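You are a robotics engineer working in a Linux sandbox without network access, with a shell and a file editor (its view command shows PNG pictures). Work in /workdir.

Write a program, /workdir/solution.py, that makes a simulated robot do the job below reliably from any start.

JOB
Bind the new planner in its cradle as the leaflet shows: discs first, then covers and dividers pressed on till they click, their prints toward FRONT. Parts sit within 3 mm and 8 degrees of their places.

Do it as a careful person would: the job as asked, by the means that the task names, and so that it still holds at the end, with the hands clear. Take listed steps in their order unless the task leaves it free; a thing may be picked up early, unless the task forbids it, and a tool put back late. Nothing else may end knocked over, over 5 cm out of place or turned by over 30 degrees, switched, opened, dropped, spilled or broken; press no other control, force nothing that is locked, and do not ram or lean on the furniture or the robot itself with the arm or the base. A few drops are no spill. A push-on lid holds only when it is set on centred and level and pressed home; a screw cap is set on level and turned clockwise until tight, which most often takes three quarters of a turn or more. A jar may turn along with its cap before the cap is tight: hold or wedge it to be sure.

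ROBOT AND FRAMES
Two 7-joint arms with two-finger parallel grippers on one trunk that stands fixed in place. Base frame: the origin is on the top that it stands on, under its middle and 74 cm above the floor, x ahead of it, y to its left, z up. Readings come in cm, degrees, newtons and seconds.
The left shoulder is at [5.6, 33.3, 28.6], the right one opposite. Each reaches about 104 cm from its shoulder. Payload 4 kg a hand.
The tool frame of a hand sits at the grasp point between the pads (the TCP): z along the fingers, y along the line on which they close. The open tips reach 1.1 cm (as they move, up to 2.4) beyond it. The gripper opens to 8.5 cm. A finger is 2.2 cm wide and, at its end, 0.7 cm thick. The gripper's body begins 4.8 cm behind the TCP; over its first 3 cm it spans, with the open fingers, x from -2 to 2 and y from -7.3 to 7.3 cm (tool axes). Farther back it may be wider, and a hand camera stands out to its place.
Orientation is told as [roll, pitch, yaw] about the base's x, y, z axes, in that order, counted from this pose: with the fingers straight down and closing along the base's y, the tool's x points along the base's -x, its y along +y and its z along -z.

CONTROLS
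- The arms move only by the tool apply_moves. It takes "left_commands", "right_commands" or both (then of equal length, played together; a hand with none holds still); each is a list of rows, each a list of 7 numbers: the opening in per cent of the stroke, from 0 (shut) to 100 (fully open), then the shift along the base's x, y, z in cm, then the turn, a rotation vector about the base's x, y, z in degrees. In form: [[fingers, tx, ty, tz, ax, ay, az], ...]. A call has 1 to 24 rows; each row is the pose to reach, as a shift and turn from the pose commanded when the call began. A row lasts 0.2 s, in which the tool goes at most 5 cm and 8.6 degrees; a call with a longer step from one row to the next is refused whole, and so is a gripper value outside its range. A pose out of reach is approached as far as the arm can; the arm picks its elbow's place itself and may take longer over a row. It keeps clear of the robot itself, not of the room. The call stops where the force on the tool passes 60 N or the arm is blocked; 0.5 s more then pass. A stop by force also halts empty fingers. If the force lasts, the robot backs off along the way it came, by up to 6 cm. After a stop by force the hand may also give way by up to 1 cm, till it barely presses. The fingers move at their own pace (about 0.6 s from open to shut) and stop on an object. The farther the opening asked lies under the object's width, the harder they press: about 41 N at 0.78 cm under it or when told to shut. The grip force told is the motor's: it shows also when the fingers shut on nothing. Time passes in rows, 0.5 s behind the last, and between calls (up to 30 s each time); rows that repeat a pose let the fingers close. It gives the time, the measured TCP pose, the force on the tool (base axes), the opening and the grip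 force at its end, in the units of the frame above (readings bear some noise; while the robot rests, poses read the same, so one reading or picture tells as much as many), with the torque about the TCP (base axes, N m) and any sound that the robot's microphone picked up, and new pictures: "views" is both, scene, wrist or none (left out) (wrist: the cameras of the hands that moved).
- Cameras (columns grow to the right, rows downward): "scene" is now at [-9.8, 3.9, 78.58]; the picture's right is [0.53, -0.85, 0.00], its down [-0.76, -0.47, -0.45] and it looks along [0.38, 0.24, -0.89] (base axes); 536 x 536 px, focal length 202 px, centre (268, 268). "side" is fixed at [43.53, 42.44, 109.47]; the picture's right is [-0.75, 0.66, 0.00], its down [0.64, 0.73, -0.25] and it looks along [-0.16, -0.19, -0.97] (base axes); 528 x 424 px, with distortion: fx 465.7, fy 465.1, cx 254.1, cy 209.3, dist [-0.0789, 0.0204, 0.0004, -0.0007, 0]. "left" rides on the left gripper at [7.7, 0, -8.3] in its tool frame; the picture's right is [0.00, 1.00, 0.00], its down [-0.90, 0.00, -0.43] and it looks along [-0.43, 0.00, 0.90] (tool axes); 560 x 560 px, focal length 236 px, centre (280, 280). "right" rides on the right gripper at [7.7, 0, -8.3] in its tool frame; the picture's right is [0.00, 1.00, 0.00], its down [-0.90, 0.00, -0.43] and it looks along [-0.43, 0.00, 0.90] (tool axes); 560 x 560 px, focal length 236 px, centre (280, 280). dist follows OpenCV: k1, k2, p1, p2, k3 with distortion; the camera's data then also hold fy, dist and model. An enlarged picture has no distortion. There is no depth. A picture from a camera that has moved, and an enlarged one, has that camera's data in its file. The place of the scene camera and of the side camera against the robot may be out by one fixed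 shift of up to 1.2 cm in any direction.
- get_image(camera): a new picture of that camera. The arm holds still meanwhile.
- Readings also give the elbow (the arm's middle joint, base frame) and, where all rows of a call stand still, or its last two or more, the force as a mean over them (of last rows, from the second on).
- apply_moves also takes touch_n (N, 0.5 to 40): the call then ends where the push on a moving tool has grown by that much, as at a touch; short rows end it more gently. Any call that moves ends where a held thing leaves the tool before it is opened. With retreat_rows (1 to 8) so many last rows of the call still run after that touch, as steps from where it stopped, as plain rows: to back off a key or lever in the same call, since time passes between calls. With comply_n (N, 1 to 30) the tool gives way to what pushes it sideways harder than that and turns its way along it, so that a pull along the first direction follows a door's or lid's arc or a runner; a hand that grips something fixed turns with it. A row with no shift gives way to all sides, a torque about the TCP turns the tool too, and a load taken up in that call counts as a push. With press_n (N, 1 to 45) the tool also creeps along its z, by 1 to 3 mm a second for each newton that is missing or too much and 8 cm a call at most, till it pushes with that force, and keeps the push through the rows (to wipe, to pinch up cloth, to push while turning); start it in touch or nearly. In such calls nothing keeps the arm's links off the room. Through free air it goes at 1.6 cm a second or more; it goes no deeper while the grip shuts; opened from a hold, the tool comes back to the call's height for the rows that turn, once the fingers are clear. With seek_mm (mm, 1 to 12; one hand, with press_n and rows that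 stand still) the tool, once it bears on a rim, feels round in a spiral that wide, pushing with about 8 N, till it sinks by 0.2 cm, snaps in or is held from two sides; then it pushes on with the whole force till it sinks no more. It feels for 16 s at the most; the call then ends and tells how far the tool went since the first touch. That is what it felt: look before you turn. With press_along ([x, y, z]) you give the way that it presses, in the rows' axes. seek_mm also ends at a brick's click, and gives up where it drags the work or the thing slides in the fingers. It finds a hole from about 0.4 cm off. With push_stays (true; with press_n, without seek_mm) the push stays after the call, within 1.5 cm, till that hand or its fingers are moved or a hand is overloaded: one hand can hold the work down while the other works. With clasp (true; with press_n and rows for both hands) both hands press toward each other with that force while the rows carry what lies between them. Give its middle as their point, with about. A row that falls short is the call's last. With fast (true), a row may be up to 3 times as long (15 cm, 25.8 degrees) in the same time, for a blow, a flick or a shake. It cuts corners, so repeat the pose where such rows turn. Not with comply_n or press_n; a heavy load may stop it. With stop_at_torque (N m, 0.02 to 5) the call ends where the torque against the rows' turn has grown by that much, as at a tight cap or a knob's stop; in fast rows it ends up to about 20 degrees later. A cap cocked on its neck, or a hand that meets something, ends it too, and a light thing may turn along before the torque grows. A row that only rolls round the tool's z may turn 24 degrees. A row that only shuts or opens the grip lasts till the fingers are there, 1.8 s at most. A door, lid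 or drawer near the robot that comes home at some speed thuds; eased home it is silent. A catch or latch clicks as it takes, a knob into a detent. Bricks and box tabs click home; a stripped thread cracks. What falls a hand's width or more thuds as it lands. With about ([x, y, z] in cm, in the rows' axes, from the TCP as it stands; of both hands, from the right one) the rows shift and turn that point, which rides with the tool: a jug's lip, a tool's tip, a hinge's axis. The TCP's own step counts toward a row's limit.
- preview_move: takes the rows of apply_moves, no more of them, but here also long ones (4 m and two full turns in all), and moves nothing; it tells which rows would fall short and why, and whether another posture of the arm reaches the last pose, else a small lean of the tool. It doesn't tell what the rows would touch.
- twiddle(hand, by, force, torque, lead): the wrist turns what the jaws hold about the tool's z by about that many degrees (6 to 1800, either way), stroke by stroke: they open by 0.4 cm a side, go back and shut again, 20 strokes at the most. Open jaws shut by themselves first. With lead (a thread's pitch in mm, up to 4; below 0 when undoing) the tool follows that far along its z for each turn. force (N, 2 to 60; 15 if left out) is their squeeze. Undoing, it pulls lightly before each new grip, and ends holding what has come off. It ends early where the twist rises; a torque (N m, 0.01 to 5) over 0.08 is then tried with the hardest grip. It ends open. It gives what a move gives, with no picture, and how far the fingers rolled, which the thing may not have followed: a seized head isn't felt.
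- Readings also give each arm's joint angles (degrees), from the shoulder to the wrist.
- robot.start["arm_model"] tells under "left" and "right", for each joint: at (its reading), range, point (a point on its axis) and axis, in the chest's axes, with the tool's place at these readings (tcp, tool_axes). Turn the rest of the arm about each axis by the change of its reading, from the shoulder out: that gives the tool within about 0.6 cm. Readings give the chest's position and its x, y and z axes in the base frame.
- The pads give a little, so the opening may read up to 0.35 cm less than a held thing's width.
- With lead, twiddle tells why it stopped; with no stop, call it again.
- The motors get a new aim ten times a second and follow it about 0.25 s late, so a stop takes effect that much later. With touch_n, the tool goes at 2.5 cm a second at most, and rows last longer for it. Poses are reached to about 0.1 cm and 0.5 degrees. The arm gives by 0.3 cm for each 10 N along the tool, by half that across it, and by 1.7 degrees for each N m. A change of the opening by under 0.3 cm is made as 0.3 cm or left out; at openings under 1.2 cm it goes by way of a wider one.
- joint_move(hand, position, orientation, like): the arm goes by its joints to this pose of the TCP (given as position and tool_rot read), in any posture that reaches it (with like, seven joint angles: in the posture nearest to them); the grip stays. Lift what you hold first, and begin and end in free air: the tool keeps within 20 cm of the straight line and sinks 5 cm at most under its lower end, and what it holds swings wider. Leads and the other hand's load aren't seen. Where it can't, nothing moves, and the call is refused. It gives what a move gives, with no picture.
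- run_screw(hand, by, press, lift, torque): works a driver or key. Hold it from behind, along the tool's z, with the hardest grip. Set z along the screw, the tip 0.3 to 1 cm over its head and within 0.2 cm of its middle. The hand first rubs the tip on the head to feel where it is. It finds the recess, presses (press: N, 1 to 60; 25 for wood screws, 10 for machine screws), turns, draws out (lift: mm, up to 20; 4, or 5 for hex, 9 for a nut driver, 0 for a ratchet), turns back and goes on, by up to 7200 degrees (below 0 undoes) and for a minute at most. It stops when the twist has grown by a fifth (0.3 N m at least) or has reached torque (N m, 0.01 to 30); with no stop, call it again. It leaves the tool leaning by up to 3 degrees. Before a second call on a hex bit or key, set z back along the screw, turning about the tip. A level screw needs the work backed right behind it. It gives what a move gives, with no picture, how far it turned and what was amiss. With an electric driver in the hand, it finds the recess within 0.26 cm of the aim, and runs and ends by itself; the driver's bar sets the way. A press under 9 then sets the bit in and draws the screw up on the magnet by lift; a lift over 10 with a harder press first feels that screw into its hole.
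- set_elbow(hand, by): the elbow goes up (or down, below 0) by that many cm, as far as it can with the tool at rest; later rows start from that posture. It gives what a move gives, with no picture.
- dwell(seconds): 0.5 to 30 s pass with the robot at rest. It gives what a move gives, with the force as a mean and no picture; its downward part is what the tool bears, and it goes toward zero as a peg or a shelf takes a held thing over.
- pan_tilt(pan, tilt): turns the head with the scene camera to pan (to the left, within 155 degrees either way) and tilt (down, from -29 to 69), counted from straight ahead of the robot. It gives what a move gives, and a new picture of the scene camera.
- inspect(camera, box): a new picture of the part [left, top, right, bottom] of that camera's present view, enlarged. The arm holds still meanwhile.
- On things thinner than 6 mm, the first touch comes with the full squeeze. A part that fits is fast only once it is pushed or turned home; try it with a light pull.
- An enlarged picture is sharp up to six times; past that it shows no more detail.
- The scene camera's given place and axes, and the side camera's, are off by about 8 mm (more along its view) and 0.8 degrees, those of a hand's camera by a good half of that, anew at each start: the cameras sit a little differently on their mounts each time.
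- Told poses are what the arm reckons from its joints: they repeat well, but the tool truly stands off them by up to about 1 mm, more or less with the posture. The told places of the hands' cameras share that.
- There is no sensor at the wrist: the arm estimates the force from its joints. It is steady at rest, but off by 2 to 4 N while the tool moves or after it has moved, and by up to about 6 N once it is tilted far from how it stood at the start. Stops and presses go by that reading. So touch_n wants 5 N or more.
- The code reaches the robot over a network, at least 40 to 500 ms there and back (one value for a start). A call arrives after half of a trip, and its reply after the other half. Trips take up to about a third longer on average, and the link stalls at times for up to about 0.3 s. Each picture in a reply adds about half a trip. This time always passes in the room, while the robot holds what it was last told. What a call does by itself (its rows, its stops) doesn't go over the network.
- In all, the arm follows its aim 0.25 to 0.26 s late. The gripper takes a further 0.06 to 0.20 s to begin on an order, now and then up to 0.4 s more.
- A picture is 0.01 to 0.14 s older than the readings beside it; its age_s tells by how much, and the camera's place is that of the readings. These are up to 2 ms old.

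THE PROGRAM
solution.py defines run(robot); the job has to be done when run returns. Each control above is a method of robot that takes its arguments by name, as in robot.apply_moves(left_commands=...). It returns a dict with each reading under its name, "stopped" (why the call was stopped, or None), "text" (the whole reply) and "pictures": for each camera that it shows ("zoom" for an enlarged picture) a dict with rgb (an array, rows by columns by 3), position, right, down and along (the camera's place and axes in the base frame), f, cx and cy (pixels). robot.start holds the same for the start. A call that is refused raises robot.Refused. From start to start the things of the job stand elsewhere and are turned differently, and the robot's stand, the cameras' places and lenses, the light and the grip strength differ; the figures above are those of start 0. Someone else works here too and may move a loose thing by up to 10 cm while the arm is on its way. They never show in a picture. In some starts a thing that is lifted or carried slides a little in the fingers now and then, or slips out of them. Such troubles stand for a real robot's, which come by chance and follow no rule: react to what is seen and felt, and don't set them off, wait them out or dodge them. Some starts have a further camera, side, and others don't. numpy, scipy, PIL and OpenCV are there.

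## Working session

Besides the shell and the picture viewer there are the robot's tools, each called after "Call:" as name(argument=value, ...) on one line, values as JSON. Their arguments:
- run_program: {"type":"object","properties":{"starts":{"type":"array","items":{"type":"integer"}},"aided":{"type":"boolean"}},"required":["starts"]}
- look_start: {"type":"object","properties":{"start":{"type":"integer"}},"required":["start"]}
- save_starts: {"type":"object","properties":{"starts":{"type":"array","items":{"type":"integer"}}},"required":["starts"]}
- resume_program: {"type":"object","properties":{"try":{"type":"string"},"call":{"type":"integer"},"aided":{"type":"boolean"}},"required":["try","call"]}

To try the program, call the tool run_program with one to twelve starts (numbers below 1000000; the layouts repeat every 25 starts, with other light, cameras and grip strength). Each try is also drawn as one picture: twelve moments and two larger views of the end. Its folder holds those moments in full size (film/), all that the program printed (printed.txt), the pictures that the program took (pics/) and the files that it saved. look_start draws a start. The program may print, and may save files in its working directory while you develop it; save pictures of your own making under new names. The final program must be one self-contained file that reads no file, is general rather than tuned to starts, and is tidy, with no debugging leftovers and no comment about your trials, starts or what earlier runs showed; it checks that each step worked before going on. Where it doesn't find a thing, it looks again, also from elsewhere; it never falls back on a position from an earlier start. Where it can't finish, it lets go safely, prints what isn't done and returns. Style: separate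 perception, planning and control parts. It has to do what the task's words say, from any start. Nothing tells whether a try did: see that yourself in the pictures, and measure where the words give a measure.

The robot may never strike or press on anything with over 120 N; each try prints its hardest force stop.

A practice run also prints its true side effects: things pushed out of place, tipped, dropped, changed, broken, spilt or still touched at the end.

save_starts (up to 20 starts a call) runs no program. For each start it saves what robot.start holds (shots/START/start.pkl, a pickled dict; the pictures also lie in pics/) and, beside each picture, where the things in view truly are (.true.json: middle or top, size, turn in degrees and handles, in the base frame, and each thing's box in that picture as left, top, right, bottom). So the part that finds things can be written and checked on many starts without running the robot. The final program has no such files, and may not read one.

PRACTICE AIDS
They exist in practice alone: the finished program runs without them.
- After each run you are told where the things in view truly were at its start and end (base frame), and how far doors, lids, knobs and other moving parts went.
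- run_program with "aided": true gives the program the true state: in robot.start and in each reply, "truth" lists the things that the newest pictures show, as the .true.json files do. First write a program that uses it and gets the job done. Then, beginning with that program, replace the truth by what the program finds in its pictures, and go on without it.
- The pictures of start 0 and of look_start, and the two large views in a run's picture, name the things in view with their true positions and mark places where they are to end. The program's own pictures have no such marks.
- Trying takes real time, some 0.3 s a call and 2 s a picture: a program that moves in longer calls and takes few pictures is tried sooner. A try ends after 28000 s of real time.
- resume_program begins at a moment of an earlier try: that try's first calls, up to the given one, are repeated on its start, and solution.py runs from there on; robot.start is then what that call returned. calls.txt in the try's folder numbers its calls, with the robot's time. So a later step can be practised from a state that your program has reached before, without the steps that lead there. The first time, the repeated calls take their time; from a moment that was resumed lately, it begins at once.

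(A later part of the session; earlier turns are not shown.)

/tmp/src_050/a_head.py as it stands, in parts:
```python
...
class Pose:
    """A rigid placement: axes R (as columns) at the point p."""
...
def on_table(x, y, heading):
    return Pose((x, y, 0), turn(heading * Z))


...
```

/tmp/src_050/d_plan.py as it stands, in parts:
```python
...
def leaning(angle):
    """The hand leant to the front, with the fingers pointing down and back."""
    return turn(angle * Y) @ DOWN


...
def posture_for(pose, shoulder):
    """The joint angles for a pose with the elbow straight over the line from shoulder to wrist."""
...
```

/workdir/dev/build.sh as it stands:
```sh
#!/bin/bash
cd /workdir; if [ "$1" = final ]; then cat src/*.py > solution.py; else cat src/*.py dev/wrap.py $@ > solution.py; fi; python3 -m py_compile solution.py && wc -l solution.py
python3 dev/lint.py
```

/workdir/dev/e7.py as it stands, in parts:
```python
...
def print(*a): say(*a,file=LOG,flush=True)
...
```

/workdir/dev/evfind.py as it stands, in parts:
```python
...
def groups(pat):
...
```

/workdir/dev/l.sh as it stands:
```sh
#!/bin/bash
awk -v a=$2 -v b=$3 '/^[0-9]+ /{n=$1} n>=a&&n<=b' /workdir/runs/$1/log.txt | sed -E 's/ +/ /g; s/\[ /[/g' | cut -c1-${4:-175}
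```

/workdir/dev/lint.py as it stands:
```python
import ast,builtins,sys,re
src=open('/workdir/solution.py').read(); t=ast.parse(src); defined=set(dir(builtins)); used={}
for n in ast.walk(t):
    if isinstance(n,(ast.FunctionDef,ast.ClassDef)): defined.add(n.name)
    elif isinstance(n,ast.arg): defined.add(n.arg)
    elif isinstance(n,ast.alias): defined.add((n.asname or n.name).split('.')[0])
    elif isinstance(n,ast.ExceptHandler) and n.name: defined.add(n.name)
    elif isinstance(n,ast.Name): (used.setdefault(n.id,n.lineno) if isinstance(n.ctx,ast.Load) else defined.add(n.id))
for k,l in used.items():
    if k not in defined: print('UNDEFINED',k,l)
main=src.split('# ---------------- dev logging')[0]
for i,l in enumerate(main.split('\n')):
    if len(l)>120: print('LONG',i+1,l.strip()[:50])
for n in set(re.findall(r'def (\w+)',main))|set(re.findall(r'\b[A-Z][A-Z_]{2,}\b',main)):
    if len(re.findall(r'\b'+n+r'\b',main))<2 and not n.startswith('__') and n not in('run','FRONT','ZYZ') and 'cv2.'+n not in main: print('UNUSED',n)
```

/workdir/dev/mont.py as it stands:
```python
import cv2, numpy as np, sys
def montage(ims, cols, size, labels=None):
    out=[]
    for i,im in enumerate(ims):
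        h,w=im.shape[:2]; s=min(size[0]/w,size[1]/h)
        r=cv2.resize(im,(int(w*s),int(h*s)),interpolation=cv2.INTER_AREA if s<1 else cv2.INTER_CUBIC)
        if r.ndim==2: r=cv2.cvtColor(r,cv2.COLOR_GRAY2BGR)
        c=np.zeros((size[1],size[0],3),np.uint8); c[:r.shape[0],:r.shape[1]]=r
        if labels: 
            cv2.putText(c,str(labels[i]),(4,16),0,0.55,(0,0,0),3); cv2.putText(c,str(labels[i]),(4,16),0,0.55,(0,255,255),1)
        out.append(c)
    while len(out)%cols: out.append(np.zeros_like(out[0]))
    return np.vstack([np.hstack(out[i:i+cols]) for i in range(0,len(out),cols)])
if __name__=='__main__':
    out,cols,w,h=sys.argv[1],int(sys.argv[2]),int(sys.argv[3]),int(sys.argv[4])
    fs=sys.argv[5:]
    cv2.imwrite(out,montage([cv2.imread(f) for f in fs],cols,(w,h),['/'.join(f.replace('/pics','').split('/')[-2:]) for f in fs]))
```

Call:
run_program(starts=[1,3,9,2], aided=true)

```text
start 1: the program ran to its end; ended at 589 s after 353 calls; force stops 0; side effects: none; picture: runs/051_start1/film.png
truly, at the start (base frame, cm): binding cradle middle [18.0, 33.0, 3.6], turned 90.0 degrees; gold binding disc middle [24.9, 9.2, 3.0], turned -171.0 degrees; red binding disc middle [26.9, -4.2, 3.0], turned -171.0 degrees; gold binding disc middle [17.3, 5.7, 3.0], turned -171.0 degrees; red binding disc middle [18.0, 1.3, 3.0], turned -171.0 degrees; gold binding disc middle [26.2, 0.3, 3.0], turned -171.0 degrees; red binding disc middle [25.6, 4.7, 3.0], turned -171.0 degrees; gold binding disc middle [18.7, -3.1, 3.0], turned -171.0 degrees; plain cover middle [25.5, 65.7, 7.2], turned 121.0 degrees; december divider middle [18.2, 61.4, 7.4], turned 121.0 degrees; november divider middle [28.8, 67.6, 7.3], turned 121.0 degrees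; october divider middle [14.3, 59.1, 7.4], turned 121.0 degrees; floral cover middle [21.9, 63.5, 7.2], turned 121.0 degrees; disc board middle [21.9, 1.9, 1.0], turned 99.0 degrees; cover rack middle [21.7, 63.4, 1.7], turned 121.0 degrees
truly, at the end (base frame, cm): binding cradle middle [15.7, 33.3, 3.6], turned 104.0 degrees; gold binding disc middle [17.4, 25.9, 3.4], turned 14.0 degrees; red binding disc middle [14.3, 38.2, 3.4], turned 14.0 degrees; gold binding disc middle [16.3, 30.8, 3.4], turned -166.0 degrees; red binding disc middle [15.8, 33.3, 3.4], turned -166.0 degrees; gold binding disc middle [13.8, 40.7, 3.4], turned 14.0 degrees; red binding disc middle [16.8, 28.3, 3.4], turned 14.0 degrees; gold binding disc middle [15.1, 35.8, 3.4], turned -166.0 degrees; plain cover middle [14.5, 33.0, 10.7], turned 104.0 degrees; december divider middle [32.4, 34.5, 0.1], turned -76.0 degrees; november divider middle [28.5, 67.1, 7.3], turned 117.0 degrees; october divider middle [13.0, 59.3, 7.3], turned 117.0 degrees; floral cover middle [21.0, 63.3, 7.2], turned 117.0 degrees
Stopped, since the right arm fell short (out of reach). Not done: December divider, November divider, October divider, floral cover.

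start 3: the program ran to its end; ended at 861 s after 514 calls; force stops 0; side effects: pl oct on the floor; picture: runs/051_start3/film.png
truly, at the start (base frame, cm): binding cradle middle [18.0, -27.0, 3.6], turned 90.0 degrees; gold binding disc middle [26.4, -51.8, 3.0], turned 179.0 degrees; red binding disc middle [26.0, -65.3, 3.0], turned 179.0 degrees; gold binding disc middle [18.3, -53.9, 3.0], turned 179.0 degrees; red binding disc middle [18.2, -58.4, 3.0], turned 179.0 degrees; gold binding disc middle [26.1, -60.8, 3.0], turned 179.0 degrees; red binding disc middle [26.3, -56.3, 3.0], turned 179.0 degrees; gold binding disc middle [18.1, -62.9, 3.0], turned 179.0 degrees; plain cover middle [25.7, 3.0, 7.2], turned 82.0 degrees; december divider middle [17.4, 4.2, 7.4], turned 82.0 degrees; november divider middle [29.5, 2.5, 7.3], turned 82.0 degrees; october divider middle [12.9, 4.9, 7.4], turned 82.0 degrees; floral cover middle [21.6, 3.6, 7.2], turned 82.0 degrees; cover rack middle [21.4, 3.7, 1.7], turned 82.0 degrees; disc board middle [22.1, -58.5, 1.0], turned 89.0 degrees
truly, at the end (base frame, cm): binding cradle middle [18.0, -27.0, 3.6], turned 90.0 degrees; gold binding disc middle [18.0, -34.6, 3.4], turned 0.0 degrees; red binding disc middle [18.1, -27.0, 3.4], turned -180.0 degrees; gold binding disc middle [18.2, -19.4, 3.4], turned 0.0 degrees; red binding disc middle [18.0, -22.0, 3.4], turned -180.0 degrees; gold binding disc middle [18.2, -29.5, 3.4], turned -180.0 degrees; red binding disc middle [18.2, -32.1, 3.4], turned -180.0 degrees; gold binding disc middle [18.1, -24.5, 3.4], turned -180.0 degrees; plain cover middle [16.8, -27.0, 10.7], turned 90.0 degrees; december divider middle [17.4, -27.0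, 11.1], turned 90.0 degrees; november divider middle [18.0, -27.0, 11.1], turned 90.0 degrees; october divider middle [40.8, 34.9, -73.9], turned -132.0 degrees; floral cover middle [21.5, 4.4, 7.2], turned 76.0 degrees
Stopped, since the right arm fell short (out of reach). Not done: October divider, floral cover.

start 9: the program ran to its end; ended at 1574 s after 873 calls; force stops 0; side effects: none; picture: runs/051_start9/film.png
truly, at the start (base frame, cm): binding cradle middle [18.0, 33.0, 3.6], turned 90.0 degrees; gold binding disc middle [25.5, 9.7, 3.0], turned -172.0 degrees; red binding disc middle [27.4, -3.7, 3.0], turned -172.0 degrees; gold binding disc middle [17.9, 6.4, 3.0], turned -172.0 degrees; red binding disc middle [18.5, 1.9, 3.0], turned -172.0 degrees; gold binding disc middle [26.7, 0.8, 3.0], turned -172.0 degrees; red binding disc middle [26.1, 5.2, 3.0], turned -172.0 degrees; gold binding disc middle [19.1, -2.5, 3.0], turned -172.0 degrees; plain cover middle [25.9, 63.5, 7.2], turned 81.0 degrees; december divider middle [17.6, 64.9, 7.4], turned 81.0 degrees; november divider middle [29.7, 62.9, 7.3], turned 81.0 degrees; october divider middle [13.1, 65.6, 7.4], turned 81.0 degrees; floral cover middle [21.7, 64.2, 7.2], turned 81.0 degrees; disc board middle [22.4, 2.5, 1.0], turned 98.0 degrees; cover rack middle [21.6, 64.2, 1.7], turned 81.0 degrees; binding leaflet middle [-12.5, 37.1, 13.3], turned 97.0 degrees
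truly, at the end (base frame, cm): binding cradle middle [18.0, 33.0, 3.6], turned 90.0 degrees; gold binding disc middle [18.0, 25.3, 3.4], turned 0.0 degrees; red binding disc middle [17.9, 38.1, 3.4], turned 179.0 degrees; gold binding disc middle [17.9, 30.5, 3.4], turned 180.0 degrees; red binding disc middle [18.0, 33.0, 3.4], turned -180.0 degrees; gold binding disc middle [18.1, 40.6, 3.4], turned 0.0 degrees; red binding disc middle [18.1, 27.9, 3.4], turned -179.0 degrees; gold binding disc middle [18.2, 35.6, 3.4], turned -179.0 degrees; plain cover middle [16.8, 33.0, 10.7], turned 90.0 degrees; december divider middle [17.4, 33.0, 11.1], turned 90.0 degrees; november divider middle [18.0, 33.0, 11.1], turned 90.0 degrees; october divider middle [18.6, 33.0, 11.1], turned 90.0 degrees; floral cover middle [19.2, 33.0, 10.7], turned 90.0 degrees

start 2: the program ran to its end; ended at 346 s after 188 calls; force stops 0; side effects: none; picture: runs/051_start2/film.png
truly, at the start (base frame, cm): binding cradle middle [18.0, -27.0, 3.6], turned 90.0 degrees; gold binding disc middle [26.1, -51.3, 3.0], turned 180.0 degrees; red binding disc middle [26.1, -64.8, 3.0], turned 180.0 degrees; gold binding disc middle [18.1, -53.5, 3.0], turned 180.0 degrees; red binding disc middle [18.1, -58.0, 3.0], turned 180.0 degrees; gold binding disc middle [26.1, -60.3, 3.0], turned 180.0 degrees; red binding disc middle [26.1, -55.8, 3.0], turned 180.0 degrees; gold binding disc middle [18.1, -62.5, 3.0], turned 180.0 degrees; plain cover middle [26.0, 3.8, 7.2], turned 81.0 degrees; december divider middle [17.7, 5.1, 7.4], turned 81.0 degrees; november divider middle [29.8, 3.1, 7.3], turned 81.0 degrees; october divider middle [13.2, 5.9, 7.4],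 turned 81.0 degrees; floral cover middle [21.9, 4.4, 7.2], turned 81.0 degrees; disc board middle [22.0, -58.0, 1.0], turned 90.0 degrees
truly, at the end (base frame, cm): binding cradle middle [18.0, -27.0, 3.6], turned 90.0 degrees; gold binding disc middle [18.1, -34.6, 3.4], turned 0.0 degrees; red binding disc middle [18.1, -27.0, 3.4], turned -180.0 degrees; gold binding disc middle [18.1, -29.5, 3.4], turned -179.0 degrees; red binding disc middle [18.1, -21.9, 3.4], turned -180.0 degrees; gold binding disc middle [18.0, -19.4, 3.4], turned 0.0 degrees; red binding disc middle [18.1, -32.1, 3.4], turned 180.0 degrees; gold binding disc middle [18.1, -24.4, 3.4], turned 180.0 degrees; plain cover middle [24.4, -18.4, 3.9], turned 87.0 degrees; december divider middle [17.7, 5.1, 7.4], turned 81.0 degrees; november divider middle [29.8, 3.1, 7.3], turned 81.0 degrees; october divider middle [13.2, 5.9, 7.4], turned 81.0 degrees; floral cover middle [21.9, 4.4, 7.2], turned 81.0 degrees
Stopped, since the plain cover lies where the fingers can't take it. Not done: plain cover, December divider, November divider, October divider, floral cover.
```

```bash
cd /workdir; dev/build.sh final; dev/r.sh 051; dev/l.sh 051_start1 340 353 210; echo; dev/l.sh 051_start3 500 514 210
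```

```text
1632 solution.py

== 051_start1 
156 DROP pla: 184:(27,64,8.2 nz-0.7) pinch0 215:(34,32,0.1 nz-1.0) slide 238:None 254:(36,32,0.2 nz-1.0) pinch-30 SNAP 
290 DROP Dec: 318:(20,42,9.5 nz0.3) pinch-30 [327 !!Moved the cradle or its discs have been knocked] [348 short] [348 !!Trouble the right arm fell short (out of reach)] END 589.1
== 051_start2 
156 DROP pla: 184:(24,-18,3.8 nz0.8) [184 !!Trouble the plain cover lies where the fingers can't take it] END 345.4
== 051_start3 
156 DROP pla: 184:(24,-8,7.1 nz0.7) pinch30 SNAP 
225 DROP Dec: 253:(26,-6,7.6 nz-0.7) pinch0 SNAP 
304 DROP Nov: 332:(25,-8,2.5 nz1.0) pinch30 364:(33,-28,0.1 nz1.0) slide 388:(36,-27,0.2 nz1.0) slide 411:(40,-26,0.1 nz1.0) pinch-15 SNAP 
448 DROP Oct: 476:None 500:None [509 joint_move REFUSED it found no way there; nothing moved] [510 short] [510 !!Trouble the right arm fell short (out of reach)] [512 short] [512 !!Trouble the right arm fell short (out of reach)] [513 joint_move REFUSED it found no way there; nothing moved] END 861.2
== 051_start9 
156 DROP pla: 184:(21,49,7.2 nz0.4) pinch0 SNAP 
220 DROP Dec: 248:(27,61,8.0 nz-0.6) pinch0 280:(35,28,0.1 nz-1.0) slide slide [286 !!Mishap it slipped out of the fingers] 315:(37,32,0.1 nz-1.0) pinch-30 SNAP 
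351 DROP Nov: 379:(40,62,0.3 nz-1.0) pinch0 411:(33,31,0.1 nz-1.0) slide slide [417 !!Mishap it slipped out of the fingers] 446:(37,32,0.1 nz-1.0) slide 469:(40,32,0.1 nz-1.0) pinch-30 SNAP 
505 DROP Oct: 533:(23,53,6.4 nz0.7) pinch30 565:(32,36,0.0 nz-1.0) slide 588:(37,36,0.2 nz-1.0) slide 611:(37,34,0.2 nz-1.0) pinch30 SNAP 
654 DROP flo: 680:(33,63,3.6 nz-1.0) slide slide [685 !!Mishap it slipped out of the fingers] 712:(39,63,3.1 nz-0.9) slide slide [718 !!Mishap it slipped out of the fingers] 747:(39,43,0.2 nz-1.0) slide 770:(40,42,0.2 nz-1.0) pinch-30 [776 !!Blocked the fingers don't hold it] 805:(38,44,0.2 nz-1.0) pinch-30 [811 !!Blocked the fingers don't hold it] 840:(37,44,0.1 nz-1.0) pinch-30 SNAP END 1574.4
340 guesses l 566.4 [23.99, 32.96, 26.02] [0.1, -30.1, 180.0] F [0.6, 0.1, 1.0] gap 1.49 q [-1 10 -1 113 0 87 0]
341 guesses J l 568.0 [29.98, 32.97, 40.01] [-0.1, 0.2, 179.8] F [0.3, -1.2, -0.3] gap 1.49 q [-1 -10 -1 98 0 92 0]
342 guesses l 569.6 [30.0, 32.99, 40.0] [-0.1, 0.1, 179.9] F [0.4, -1.3, -0.6] gap 8.49 q [-1 -10 -1 98 0 92 1]
343 get_image left guesses 
 * search_table (<[15.9 33.13 0. ] [0. 0. 14.]> 0.48) 
344 measure l 571.6 [21.63, 34.68, 40.0] [0.3, -14.9, -166.1] F [0.5, 0.7, 0.4] gap 8.49 q [-6 -11 3 101 -1 105 -6]
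345 measure l 573.8 [21.69, 34.63, 12.97] [-0.3, -30.1, -166.1] F [-0.2, 0.0, 0.6] gap 8.49 q [-7 23 4 129 -3 59 0]
346 inspect left measure 
 * fit_fixture <[15.82 33.19 0. ] [0. 0. 13.96]> 0.91 
347 start_over l 575.4 [21.72, 34.71, 25.99] [-0.2, -29.8, -166.1] F [0.8, -0.3, 0.4] gap 8.49 q [-6 7 4 117 -2 86 -3]
348 watch_sheet r 578.0 [39.3, 21.36, 23.75] [0.0, -54.8, 157.5] F [5.1, -0.1, 0.1] gap 8.53 q [38 77 -12 8 -42 116 -78] right hand out of reach, approached as far as the arm can: row 8 (row 8: joint 6 at its e
 !! Trouble the right arm fell short (out of reach) ['<genexpr>', 'watch_sheet', 'move']
349 release l 579.0 [21.73, 34.7, 25.98] [-0.2, -30.0, -166.1] F [0.8, -0.2, 0.6] gap 8.49 q [-6 7 4 117 -2 86 -3]
350 back_off l 580.3 [23.15, 35.0, 28.62] [-0.2, -29.9, -166.2] F [1.2, 0.3, 0.4] gap 8.49 q [-6 7 4 112 -2 92 -3]
351 park r 581.6 [39.42, 21.26, 26.02] [-0.3, -27.4, 157.8] F [4.1, -0.5, 0.8] gap 8.53 q [46 59 0 24 -27 105 -73]
352 park J r 587.0 [44.95, -44.64, 38.03] [0.0, 0.2, 179.8] F [1.8, -0.2, -0.2] gap 8.53 q [-15 12 3 79 -1 89 17]
353 park J l 589.1 [45.04, 44.53, 37.93] [0.0, -0.1, -180.0] F [-0.3, -0.6, -0.4] gap 8.49 q [-15 13 2 78 0 89 17]
END ['gold', 'red', 'gold', 'red', 'gold', 'red', 'gold'] ['plain cover'] 589.1

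500 inspect right look_round 
 * fit_loose_sheet None None
501 look_round J r 844.8 [9.02, -6.44, 28.0] [0.0, 0.0, -89.9] F [0.2, 1.4, -0.8] gap 8.53 q [77 -3 -6 115 0 68 8]
502 get_image right look_round 
503 look_round J r 847.0 [10.0, 11.58, 28.02] [-0.1, -0.1, -90.0] F [-1.0, 0.3, 1.0] gap 8.53 q [83 21 -2 86 1 73 5]
504 get_image right look_round 
505 look_round J r 848.7 [16.07, 1.54, 28.05] [-0.1, 0.1, -90.1] F [-0.9, 0.4, 1.8] gap 8.53 q [73 9 -1 102 0 69 16]
506 get_image right look_round 
 * spot_sheet <[20.09 34.43 17.88] [107.53 -16.04 42.37]> 
507 look_round J r 852.6 [8.98, 18.63, 28.03] [0.0, -0.1, -90.0] F [-0.5, -0.9, 1.3] gap 8.53 q [85 30 -2 71 1 79 3]
508 inspect right look_round 
509 joint_move REFUSED it found no way there; nothing moved
510 look_round r 854.1 [14.14, 24.41, 27.93] [-0.1, -0.1, -90.0] F [-0.1, -0.3, 0.4] gap 8.53 q [81 39 -2 55 1 86 8] right hand out of reach, approached as far as the arm can: row 3 (row 3: the arm would meet t
 !! Trouble the right arm fell short (out of reach) ['look_round', 'swing', 'move']
511 release r 855.1 [14.13, 24.4, 27.94] [-0.1, 0.0, -90.0] F [-0.4, -0.4, 0.0] gap 8.53 q [81 39 -2 55 1 86 8]
512 back_off r 856.0 [14.13, 24.4, 27.94] [-0.1, 0.0, -90.0] F [-0.3, -0.4, 0.0] gap 8.53 q [81 39 -2 55 1 86 8] right hand out of reach, approached as far as the arm can: row 1 (row 1: the arm would meet the o
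 !! Trouble the right arm fell short (out of reach) ['let_go', 'back_off', 'move']
513 joint_move REFUSED it found no way there; nothing moved
514 park J r 861.2 [45.02, -44.56, 38.02] [0.0, -0.3, -180.0] F [-0.5, -0.8, 1.3] gap 8.53 q [-16 13 1 78 0 89 17]
END ['gold', 'red', 'gold', 'red', 'gold', 'red', 'gold'] ['plain cover', 'December divider', 'November divider'] 861.2
```

```bash
cd /workdir; dev/l.sh 051_start2 183 185 250; dev/l.sh 051_start1 318 332 170; ls runs/051_start2/pics | tail -18 | grep png | tr '\n' ' '; cat dev/use.py | head -40
```

```text
183 look_round J r 337.3 [44.34, -18.3, 25.96] [0.2, -25.1, 179.9] F [-2.0, -0.7, -1.6] gap 8.52 q [16 34 0 73 -7 97 -15]
184 inspect right look_round 
 * fit_loose_sheet <[29.6 -18.61 0.05] [-1.6 -53.86 -3.01]> mid [24.44 -18.31 3.82] n [0.59 -0.03 0.81] up [-0.81 0.05 0.59] share 0.83 TRUE [([24.4, -18.4, 3.9], 54)]
 * pinch_plan None None
 * pinch_plan None None
 !! Trouble the plain cover lies where the fingers can't take it ['bind_sheets', 'place_sheet', 'retrieve_sheet']
185 release r 340.3 [44.31, -18.26, 26.01] [0.2, -25.0, 179.9] F [-2.1, -0.5, -1.5] gap 8.52 q [16 34 0 73 -7 97 -15]
318 inspect left look_round 
 * fit_loose_sheet <[17.8 47.59 12.36] [118.06 -3.46 26.11]> mid [19.73 42.05 9.46] n [0.93 0.14 0.34] up [0.29 -0.85 -0.44] share 0.68 TRUE [([19.7, 42.2, 9.5], 117)]
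 * pinch_plan (<[0. 5.71 13.82] [114.04 -114.04 24.24]> (<[22.03 28.85 10.91] [-104.48 30.05 79.02]> <[21.24 33.27 11.22] [-104.48 30.05 79.02]> <[21.24 33.27 11.22] [-10
319 lift_sheet l 504.1 [43.98, 42.06, 25.97] [-0.1, -25.2, -179.8] F [-0.4, -0.3, 0.3] gap 2.39 q [-10 32 0 77 4 96 9]
320 lift_sheet J l 507.0 [22.02, 28.85, 26.02] [-71.5, -69.5, -159.1] F [-0.6, -1.3, -0.7] gap 2.39 q [38 47 0 106 14 110 -13]
321 lift_sheet l 508.5 [21.98, 28.95, 10.77] [-71.6, -69.5, -158.8] F [-1.9, -0.6, 1.3] gap 2.39 q [39 67 0 102 13 95 -17]
322 take l 511.1 [21.21, 33.31, 11.3] [-71.2, -69.5, -159.6] F [-2.8, -1.0, 1.9] gap 2.39 q [36 65 2 108 16 89 -16]
323 take l 512.4 [21.36, 33.33, 11.42] [-72.6, -69.2, -159.3] F [0.7, -0.8, 2.1] gap 0.99 q [37 66 2 108 17 89 -17]
324 lift_sheet l 516.8 [21.17, 33.34, 39.91] [0.9, 0.2, 146.7] F [-0.7, 0.6, 0.3] gap 0.25 q [24 -24 14 106 4 97 22]
325 check_cradle J l 522.9 [27.04, 38.58, 39.96] [0.0, 23.9, 90.4] F [0.1, 0.1, -1.2] gap 0.25 q [-34 -5 6 99 -18 101 129]
326 check_cradle l 524.4 [26.99, 38.66, 25.56] [0.2, 24.1, 89.9] F [1.0, 0.6, -0.2] gap 0.25 q [-34 2 7 121 -18 75 139]
327 inspect left check_cradle 
 * fit_fixture None 0.55 
 !! Moved the cradle or its discs have been knocked ['place_sheet', 'retrieve_sheet', 'check_cradle']
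328 make_room r 527.3 [42.53, -11.38, 26.51] [0.1, -55.1, 145.0] F [3.3, -0.4, -0.1] gap 8.53 q [4 45 -5 72 -33 105 -41]
329 let_go l 528.9 [27.01, 38.58, 42.1] [0.1, 24.2, 89.8] F [-0.6, -1.3, -0.1] gap 0.25 q [-39 -5 2 95 -18 105 129]
330 let_go J l 540.6 [38.25, 32.25, 42.09] [-0.1, 0.0, -90.3] F [0.2, 0.0, -0.5] gap 0.25 q [-9 2 -10 84 0 94 -91]
331 let_go l 546.0 [38.29, 32.29, 30.26] [-18.1, -0.2, -90.1] F [0.5, -0.5, 0.0] gap 0.25 q [-7 17 -10 90 2 91 -93]
332 let_go l 551.4 [38.27, 32.35, 18.47] [-36.6, -0.1, -89.9] F [0.9, -0.3, -0.4] gap 0.25 q [-5 38 -9 89 3 90 -95]
198_zoom.png 204_right.png 206_right.png 208_right.png 210_right.png 213_zoom.png 215_zoom.png 217_zoom.png 219_zoom.png import pickle, json, glob, sys, time, os
for _f in sorted(glob.glob('/workdir/src/*.py')): exec(compile(open(_f).read(),_f,'exec'))
sys.path.insert(0,'/workdir/dev')
from mont import montage
np.set_printoptions(suppress=True,linewidth=170,precision=2)
def load(f): return pickle.load(open(f,'rb'))
def show(p): return None if p is None else (p.p[:2].round(2).tolist(),round(float(p.heading),1))
def draw(view,ends,k=2,col=(0,200,0),im=None):
    if im is None: im=cv2.resize(view.rgb[...,::-1].clip(0,255).astype(np.uint8),None,fx=k,fy=k,interpolation=cv2.INTER_CUBIC)
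    for e in ends:
        if e.ndim==1: cv2.circle(im,tuple(np.round((e+.5)*k-.5).astype(int)),1,col,-1); continue
        m=e.mean(0); e=m+(e-m)*.6
        a,b=[tuple(np.round(((p+.5)*k-.5)*16).astype(int)) for p in e]
        cv2.line(im,a,b,col,1,cv2.LINE_AA,4)
    return im
SC=[]
def spy(name):
    f=globals()[name]
    def g(*a,**k):
        r=f(*a,**k); SC.append((name,r[1] if isinstance(r,tuple) else r)); return r
    globals()[name]=g
for _n in('search_table','fit_edges','best_fit','edge_share'): spy(_n)
def last(name,n=1): return np.round([v for k,v in SC if k==name][-n:],2)
import re
def rec(run,n,raw=False):
    d=load(f'runs/{run}/v{n:03d}.pkl'); v=View(d['pic']) if raw or not d['mount'] else View(d['pic'],Pose(*d['mount']),d['white'])
    v.cradle=Pose(*d['cradle']) if d['cradle'] else None; v.stands={k:Pose(*p) for k,p in d['stands'].items()}; v.truth=d['truth']; return v
def shots(run):
    tool={}; out=[]
    for l in open(f'runs/{run}/log.txt'):
        m=re.match(r'(\d+) \w+ J? ([lr]) [\d.]+ (\[.*?\]) (\[.*?\])',l)
        if m: tool[m[2]]=Pose(eval(m[3]),Rotation.from_euler('xyz',eval(m[4]),degrees=True).as_matrix()@ZERO_AXES)
        m=re.match(r'(\d+) (inspect|get_image) (\w+) (\w+)',l)
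        if m: out.append((int(m[1]),m[3][0],m[4],tool.get(m[3][0])))
    return out
```

```bash
cd /workdir; python3 - <<'P'
import cv2,numpy as np
ims=[cv2.resize(cv2.imread(f'runs/051_start2/pics/{n}_zoom.png'),(450,450)) for n in (213,215,217,219)]
cv2.imwrite('/tmp/m1.png',np.vstack([np.hstack(ims[:2]),np.hstack(ims[2:])]))
P
```

```text
(no output)
```

View /tmp/m1.png

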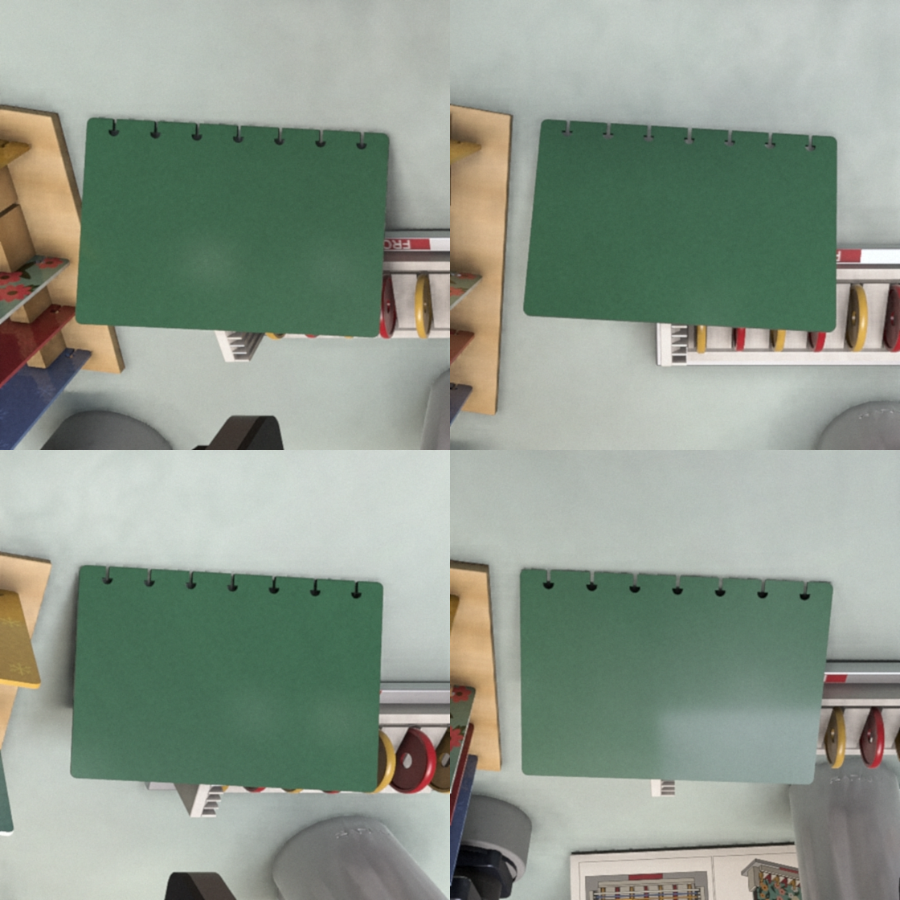

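```bash
cd /workdir; cat > /tmp/w.py <<'P'
exec(open('dev/use.py').read())
sh=np.array([5.6,-33.3,28.6])
for cx,cy,hd in [(18,23,0),(18,33,0),(18,38,0),(18,43,0),(10,38,0),(26,38,0),(28,33,0),(8,33,0),(16,33,14),(18,33,-14),(18,40,20),(18,40,-20)]:
    c=on_table(cx,cy,hd); row=[]
    for b,lean,d,z in [(35,55,25,23.5),(45,55,25,23.5),(55,55,25,23.5),(35,45,22,25),(45,45,22,25)]:
        p=c@on_table(0,0,-b)@Pose((d,0,z),leaning(lean)); q=posture_for(p,sh)
        row.append(f'{q[3]:3.0f}/{q[5]:3.0f}')
    print(cx,cy,hd,*row)
P
python3 /tmp/w.py
python3 - <<'P'
import glob,re
# natural moves of the cradle seen in the logs
for d in sorted(glob.glob('/workdir/runs/0[2-5]*')):
    try: t=open(d+'/log.txt').read()
    except: continue
    m=re.findall(r"refit <\[\s*(\S+)\s+(\S+)\s+\S+\s*\] \[\s*\S+\s+\S+\s+(\S+)\s*\]>.*'cradle'",t)
    if m:
        a,b=[list(map(float,x)) for x in (m[0],m[-1])]
        if abs(b[0]-18)>1 or abs(b[2])>2 or min(abs(b[1]-y) for y in(23,33,-32,-27))>1 or abs(a[1]-b[1])>1: print(d[14:],a,b)
P
```

```text
18 23 0  67/ 95  87/ 84 105/ 74  70/ 88  88/ 77
18 33 0  50/ 95  76/ 81  96/ 70  53/ 90  74/ 76
18 38 0  38/ 97  68/ 81  90/ 68  39/ 93  66/ 77
18 43 0  17/101  59/ 81  83/ 67  17/ 99  55/ 78
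10 38 0  61/ 86  84/ 73 103/ 61  60/ 82  80/ 68
26 38 0   0/112  47/ 91  74/ 76   0/111  46/ 87
28 33 0   0/116  50/ 93  76/ 79   0/114  51/ 89
8 33 0  74/ 83  95/ 72 112/ 62  74/ 78  91/ 66
16 33 14   0/119  44/ 99  71/ 84   0/117  47/ 93
18 33 -14  84/ 76 103/ 66 119/ 56  82/ 71  98/ 60
18 40 20   0/120   0/114  31/ 98   0/117   0/113
18 40 -20  87/ 67 105/ 56 121/ 46  82/ 63  97/ 51
032_start16 [21.89, -35.66, 1.15] [21.9, -35.67, 0.94]
036_start3 [17.83, -27.01, 0.33] [17.43, -26.87, 3.33]
038_start0 [25.59, 26.05, -0.63] [25.57, 26.03, -0.93]
```

```bash
cd /workdir; ls runs/050_start147; python3 - <<'P'
import glob,re
for d in sorted(glob.glob('/workdir/runs/0[2-5]*')):
    try: t=open(d+'/log.txt').read().split('\n')
    except: continue
    last={}; n=0; out=[]
    for l in t:
        m=re.match(r'(\d+) ',l)
        if m: n=int(m[1])
        m=re.search(r"refit <\[\s*(\S+)\s+(\S+)\s+\S+\s*\] \[\s*\S+\s+\S+\s+(\S+)\s*\]>.*\('(.*?)'",l)
        if m:
            p=list(map(float,m.groups()[:3])); q=last.get(m[4]); last[m[4]]=p
            if q and abs(p[0]-q[0])+abs(p[1]-q[1])>2.5: out.append((n,m[4],q,p))
        if "isn't where" in l or 'fit_fixture None' in l: out.append((n,l.strip()[:45]))
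    if out: print(d[14:],out[:4])
P
dev/l.sh 050_start147 5 40 130 | grep -v "inspect\|get_image" | head -40
```

```text
calls.txt
film
film.png
log.txt
pics
printed.txt
solution.py
v001.pkl
v002.pkl
v005.pkl
v006.pkl
v009.pkl
v011.pkl
v013.pkl
v014.pkl
v017.pkl
v019.pkl
v021.pkl
v023.pkl
v026.pkl
v030.pkl
v033.pkl
v037.pkl
v040.pkl
v042.pkl
v046.pkl
v053.pkl
v056.pkl
v058.pkl
v062.pkl
v069.pkl
v072.pkl
v074.pkl
v078.pkl
v085.pkl
v088.pkl
v090.pkl
v094.pkl
v101.pkl
v104.pkl
v106.pkl
v110.pkl
v117.pkl
v120.pkl
v122.pkl
v126.pkl
v133.pkl
v136.pkl
v138.pkl
v142.pkl
v149.pkl
v155.pkl
v158.pkl
v160.pkl
v165.pkl
v167.pkl
v169.pkl
v171.pkl
v174.pkl
v180.pkl
v185.pkl
v187.pkl
v192.pkl
v194.pkl
v196.pkl
v198.pkl
v201.pkl
v207.pkl
v212.pkl
v214.pkl
v219.pkl
v221.pkl
v223.pkl
v225.pkl
v228.pkl
v234.pkl
v239.pkl
v241.pkl
v246.pkl
v248.pkl
v250.pkl
v252.pkl
v255.pkl
v261.pkl
v266.pkl
v268.pkl
v273.pkl
v275.pkl
v277.pkl
v279.pkl
v282.pkl
v288.pkl
020_start13 [(26, "!! Mishap the disc board isn't where it was ["), (36, "!! Mishap the disc board isn't where it was ["), (46, "!! Mishap the disc board isn't where it was ["), (54, '* fit_fixture None 0.58')]
022_start100 [(149, "!! Mishap the cradle isn't where it was ['pla"), (277, "!! Mishap the cradle isn't where it was ['pla")]
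022_start103 [(333, '* fit_fixture None 0.52')]
022_start104 [(197, "!! Mishap the cradle isn't where it was ['pla"), (225, "!! Mishap the cradle isn't where it was ['pla"), (253, "!! Mishap the cradle isn't where it was ['pla"), (280, "!! Mishap the cradle isn't where it was ['pla")]
022_start107 [(438, "!! Mishap the cradle isn't where it was ['pla"), (466, "!! Mishap the cradle isn't where it was ['pla"), (494, "!! Mishap the cradle isn't where it was ['pla"), (543, "!! Mishap the cradle isn't where it was ['pla")]
022_start109 [(224, "!! Mishap the cradle isn't where it was ['pla")]
022_start111 [(199, "!! Mishap the cradle isn't where it was ['pla"), (227, "!! Mishap the cradle isn't where it was ['pla")]
032_start16 [(26, '* fit_fixture None 0.39')]
035_start2 [(194, "!! Mishap the cradle isn't where it was ['pla")]
036_start3 [(196, "!! Moved the cradle isn't where it was ['plac")]
038_start0 [(39, "!! Moved the cradle isn't where it was ['set_"), (48, '* fit_fixture None 0.6')]
038_start1 [(531, '* fit_fixture None 0.4')]
043_start100 [(164, "!! Moved the disc board isn't where it was ['"), (200, "!! Moved the disc board isn't where it was ['"), (236, "!! Moved the disc board isn't where it was ['"), (272, "!! Moved the disc board isn't where it was ['")]
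050_start147 [(26, '* fit_fixture None 0.66')]
051_start1 [(327, '* fit_fixture None 0.55'), (339, '* fit_fixture None 0.56')]
051_start9 [(643, '* fit_fixture None 0.5'), (651, 'cover rack', [21.44, 64.29, -9.08], [27.39, 65.2, -32.36])]
 * search_table (<[9.3 -16.3 0. ] [0. 0. 4.]> 0.26) 
 * search_table (<[18. -27.36 0. ] [0. 0. 0.]> 0.51) 
7 park J l 18.5 [44.97, 44.56, 37.97] [-0.2, 0.0, 179.9] F [-0.9, 0.3, -0.2] gap 8.53 q [-15 12 2 79 0 89 17]
8 calibrate_on J r 22.9 [21.98, -27.36, 21.05] [0.3, 0.1, -90.0] F [-0.4, -0.9, -0.3] gap 8.53 q [19 -13 0 137 0 56 71]
10 calibrate_on J r 32.7 [22.01, -27.38, 20.95] [-0.2, 0.0, 89.9] F [0.0, -0.3, 0.3] gap 8.53 q [16 -12 -2 137 0 55 -108]
12 calibrate_on J r 38.1 [21.99, -27.36, 20.98] [0.2, -0.1, 179.8] F [-1.6, 0.8, -0.3] gap 8.53 q [20 -12 0 137 0 56 -20]
 * register True 0.88 
 * register True 0.92 
 * register True 0.96 
 * calibrate (<[18.06 -27.06 0. ] [0. 0. -0.06]> <[-0.26 -0.09 0.46] [-0.12 -0.3 0.2 ]>) 0.93 
15 look_round r 44.2 [21.98, -27.34, 26.01] [0.2, 0.0, 179.8] F [-0.9, -0.6, -2.2] gap 8.53 q [20 -17 0 129 0 68 -20]
16 look_round J r 47.0 [34.0, -45.1, 31.97] [-0.2, -9.8, -179.8] F [-1.5, 0.5, -0.9] gap 8.53 q [-19 7 2 98 3 85 20]
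18 look_round J r 49.9 [24.98, -27.0, 37.98] [0.2, 0.0, 179.8] F [-0.7, 0.3, -0.3] gap 8.53 q [16 -16 -1 106 0 90 -17]
20 look_round J r 52.3 [33.96, -9.01, 31.95] [0.2, -10.1, -179.9] F [-1.0, 0.4, 1.2] gap 8.53 q [34 14 -2 88 -5 86 -35]
22 look_round J r 54.6 [43.97, -27.11, 25.94] [-0.1, -25.0, -179.9] F [-0.7, 2.1, -0.4] gap 8.53 q [6 31 0 78 -3 95 -6]
 * find_table_edge 42.26 
24 measure r 56.5 [24.08, -26.96, 25.98] [-0.1, -29.8, 179.6] F [-1.1, 2.3, -1.1] gap 8.53 q [8 10 -2 112 -5 86 -9]
25 measure r 57.9 [24.01, -26.97, 12.91] [0.4, -30.4, 179.9] F [-1.2, 2.5, -0.4] gap 8.53 q [9 26 -2 124 -5 61 -7]
 * fit_fixture None 0.66 
27 guesses r 59.6 [24.07, -26.98, 26.06] [0.4, -30.1, 179.9] F [0.6, 1.9, -1.3] gap 8.53 q [8 11 -2 112 -5 87 -9]
28 guesses J r 61.3 [29.96, -33.05, 40.02] [-0.3, 0.2, 180.0] F [-1.0, 1.0, -0.5] gap 8.53 q [3 -10 3 99 0 92 0]
29 guesses r 62.3 [29.96, -33.01, 39.97] [-0.2, 0.0, -180.0] F [-0.9, 0.7, -0.6] gap 8.53 q [3 -10 2 99 0 92 0]
 * search_table (<[18.6 -32.24 0. ] [0. 0. 0.]> 0.51) 
31 measure r 64.5 [24.6, -32.15, 40.01] [0.3, -15.1, 179.8] F [0.5, 0.2, -0.6] gap 8.53 q [3 -6 1 97 0 104 -2]
32 measure r 66.7 [24.57, -32.18, 12.96] [0.0, -30.0, -180.0] F [-2.0, 2.3, -1.0] gap 8.53 q [1 25 0 124 0 61 -1]
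 * fit_fixture <[18.55 -32.18 0. ] [0. 0. -0.07]> 0.9 
 * read_discs (None None None None None None None) 
34 guesses r 68.4 [24.61, -32.17, 26.0] [0.0, -29.7, -180.0] F [-0.7, 1.9, -0.3] gap 8.53 q [1 10 -1 112 0 87 -1]
35 guesses J r 70.1 [29.97, -32.99, 40.09] [-0.1, 0.1, -179.8] F [-1.5, 0.9, -1.2] gap 8.53 q [0 -10 0 98 0 92 1]
36 guesses r 71.1 [29.99, -33.0, 40.04] [-0.1, 0.0, -179.8] F [-1.5, 0.8, -1.3] gap 8.53 q [0 -10 0 98 0 92 1]
 * search_table (<[22.8 -58.01 0. ] [0. 0. -12.]> 0.71) 
38 measure r 73.5 [29.29, -51.18, 39.99] [0.1, -14.9, 168.0] F [-0.8, 2.3, -0.2] gap 8.53 q [-16 7 20 84 4 103 24]
39 measure r 75.3 [29.39, -51.14, 21.95] [0.0, -15.1, 167.7] F [-1.2, 1.0, 0.7] gap 8.53 q [-17 15 19 109 1 70 24]
 * fit_fixture <[22.58 -58.19 0. ] [0. 0. -12.14]> 0.96 
 * read_discs (gold red gold red gold red gold) 
 * next_disc (0 0) 
```

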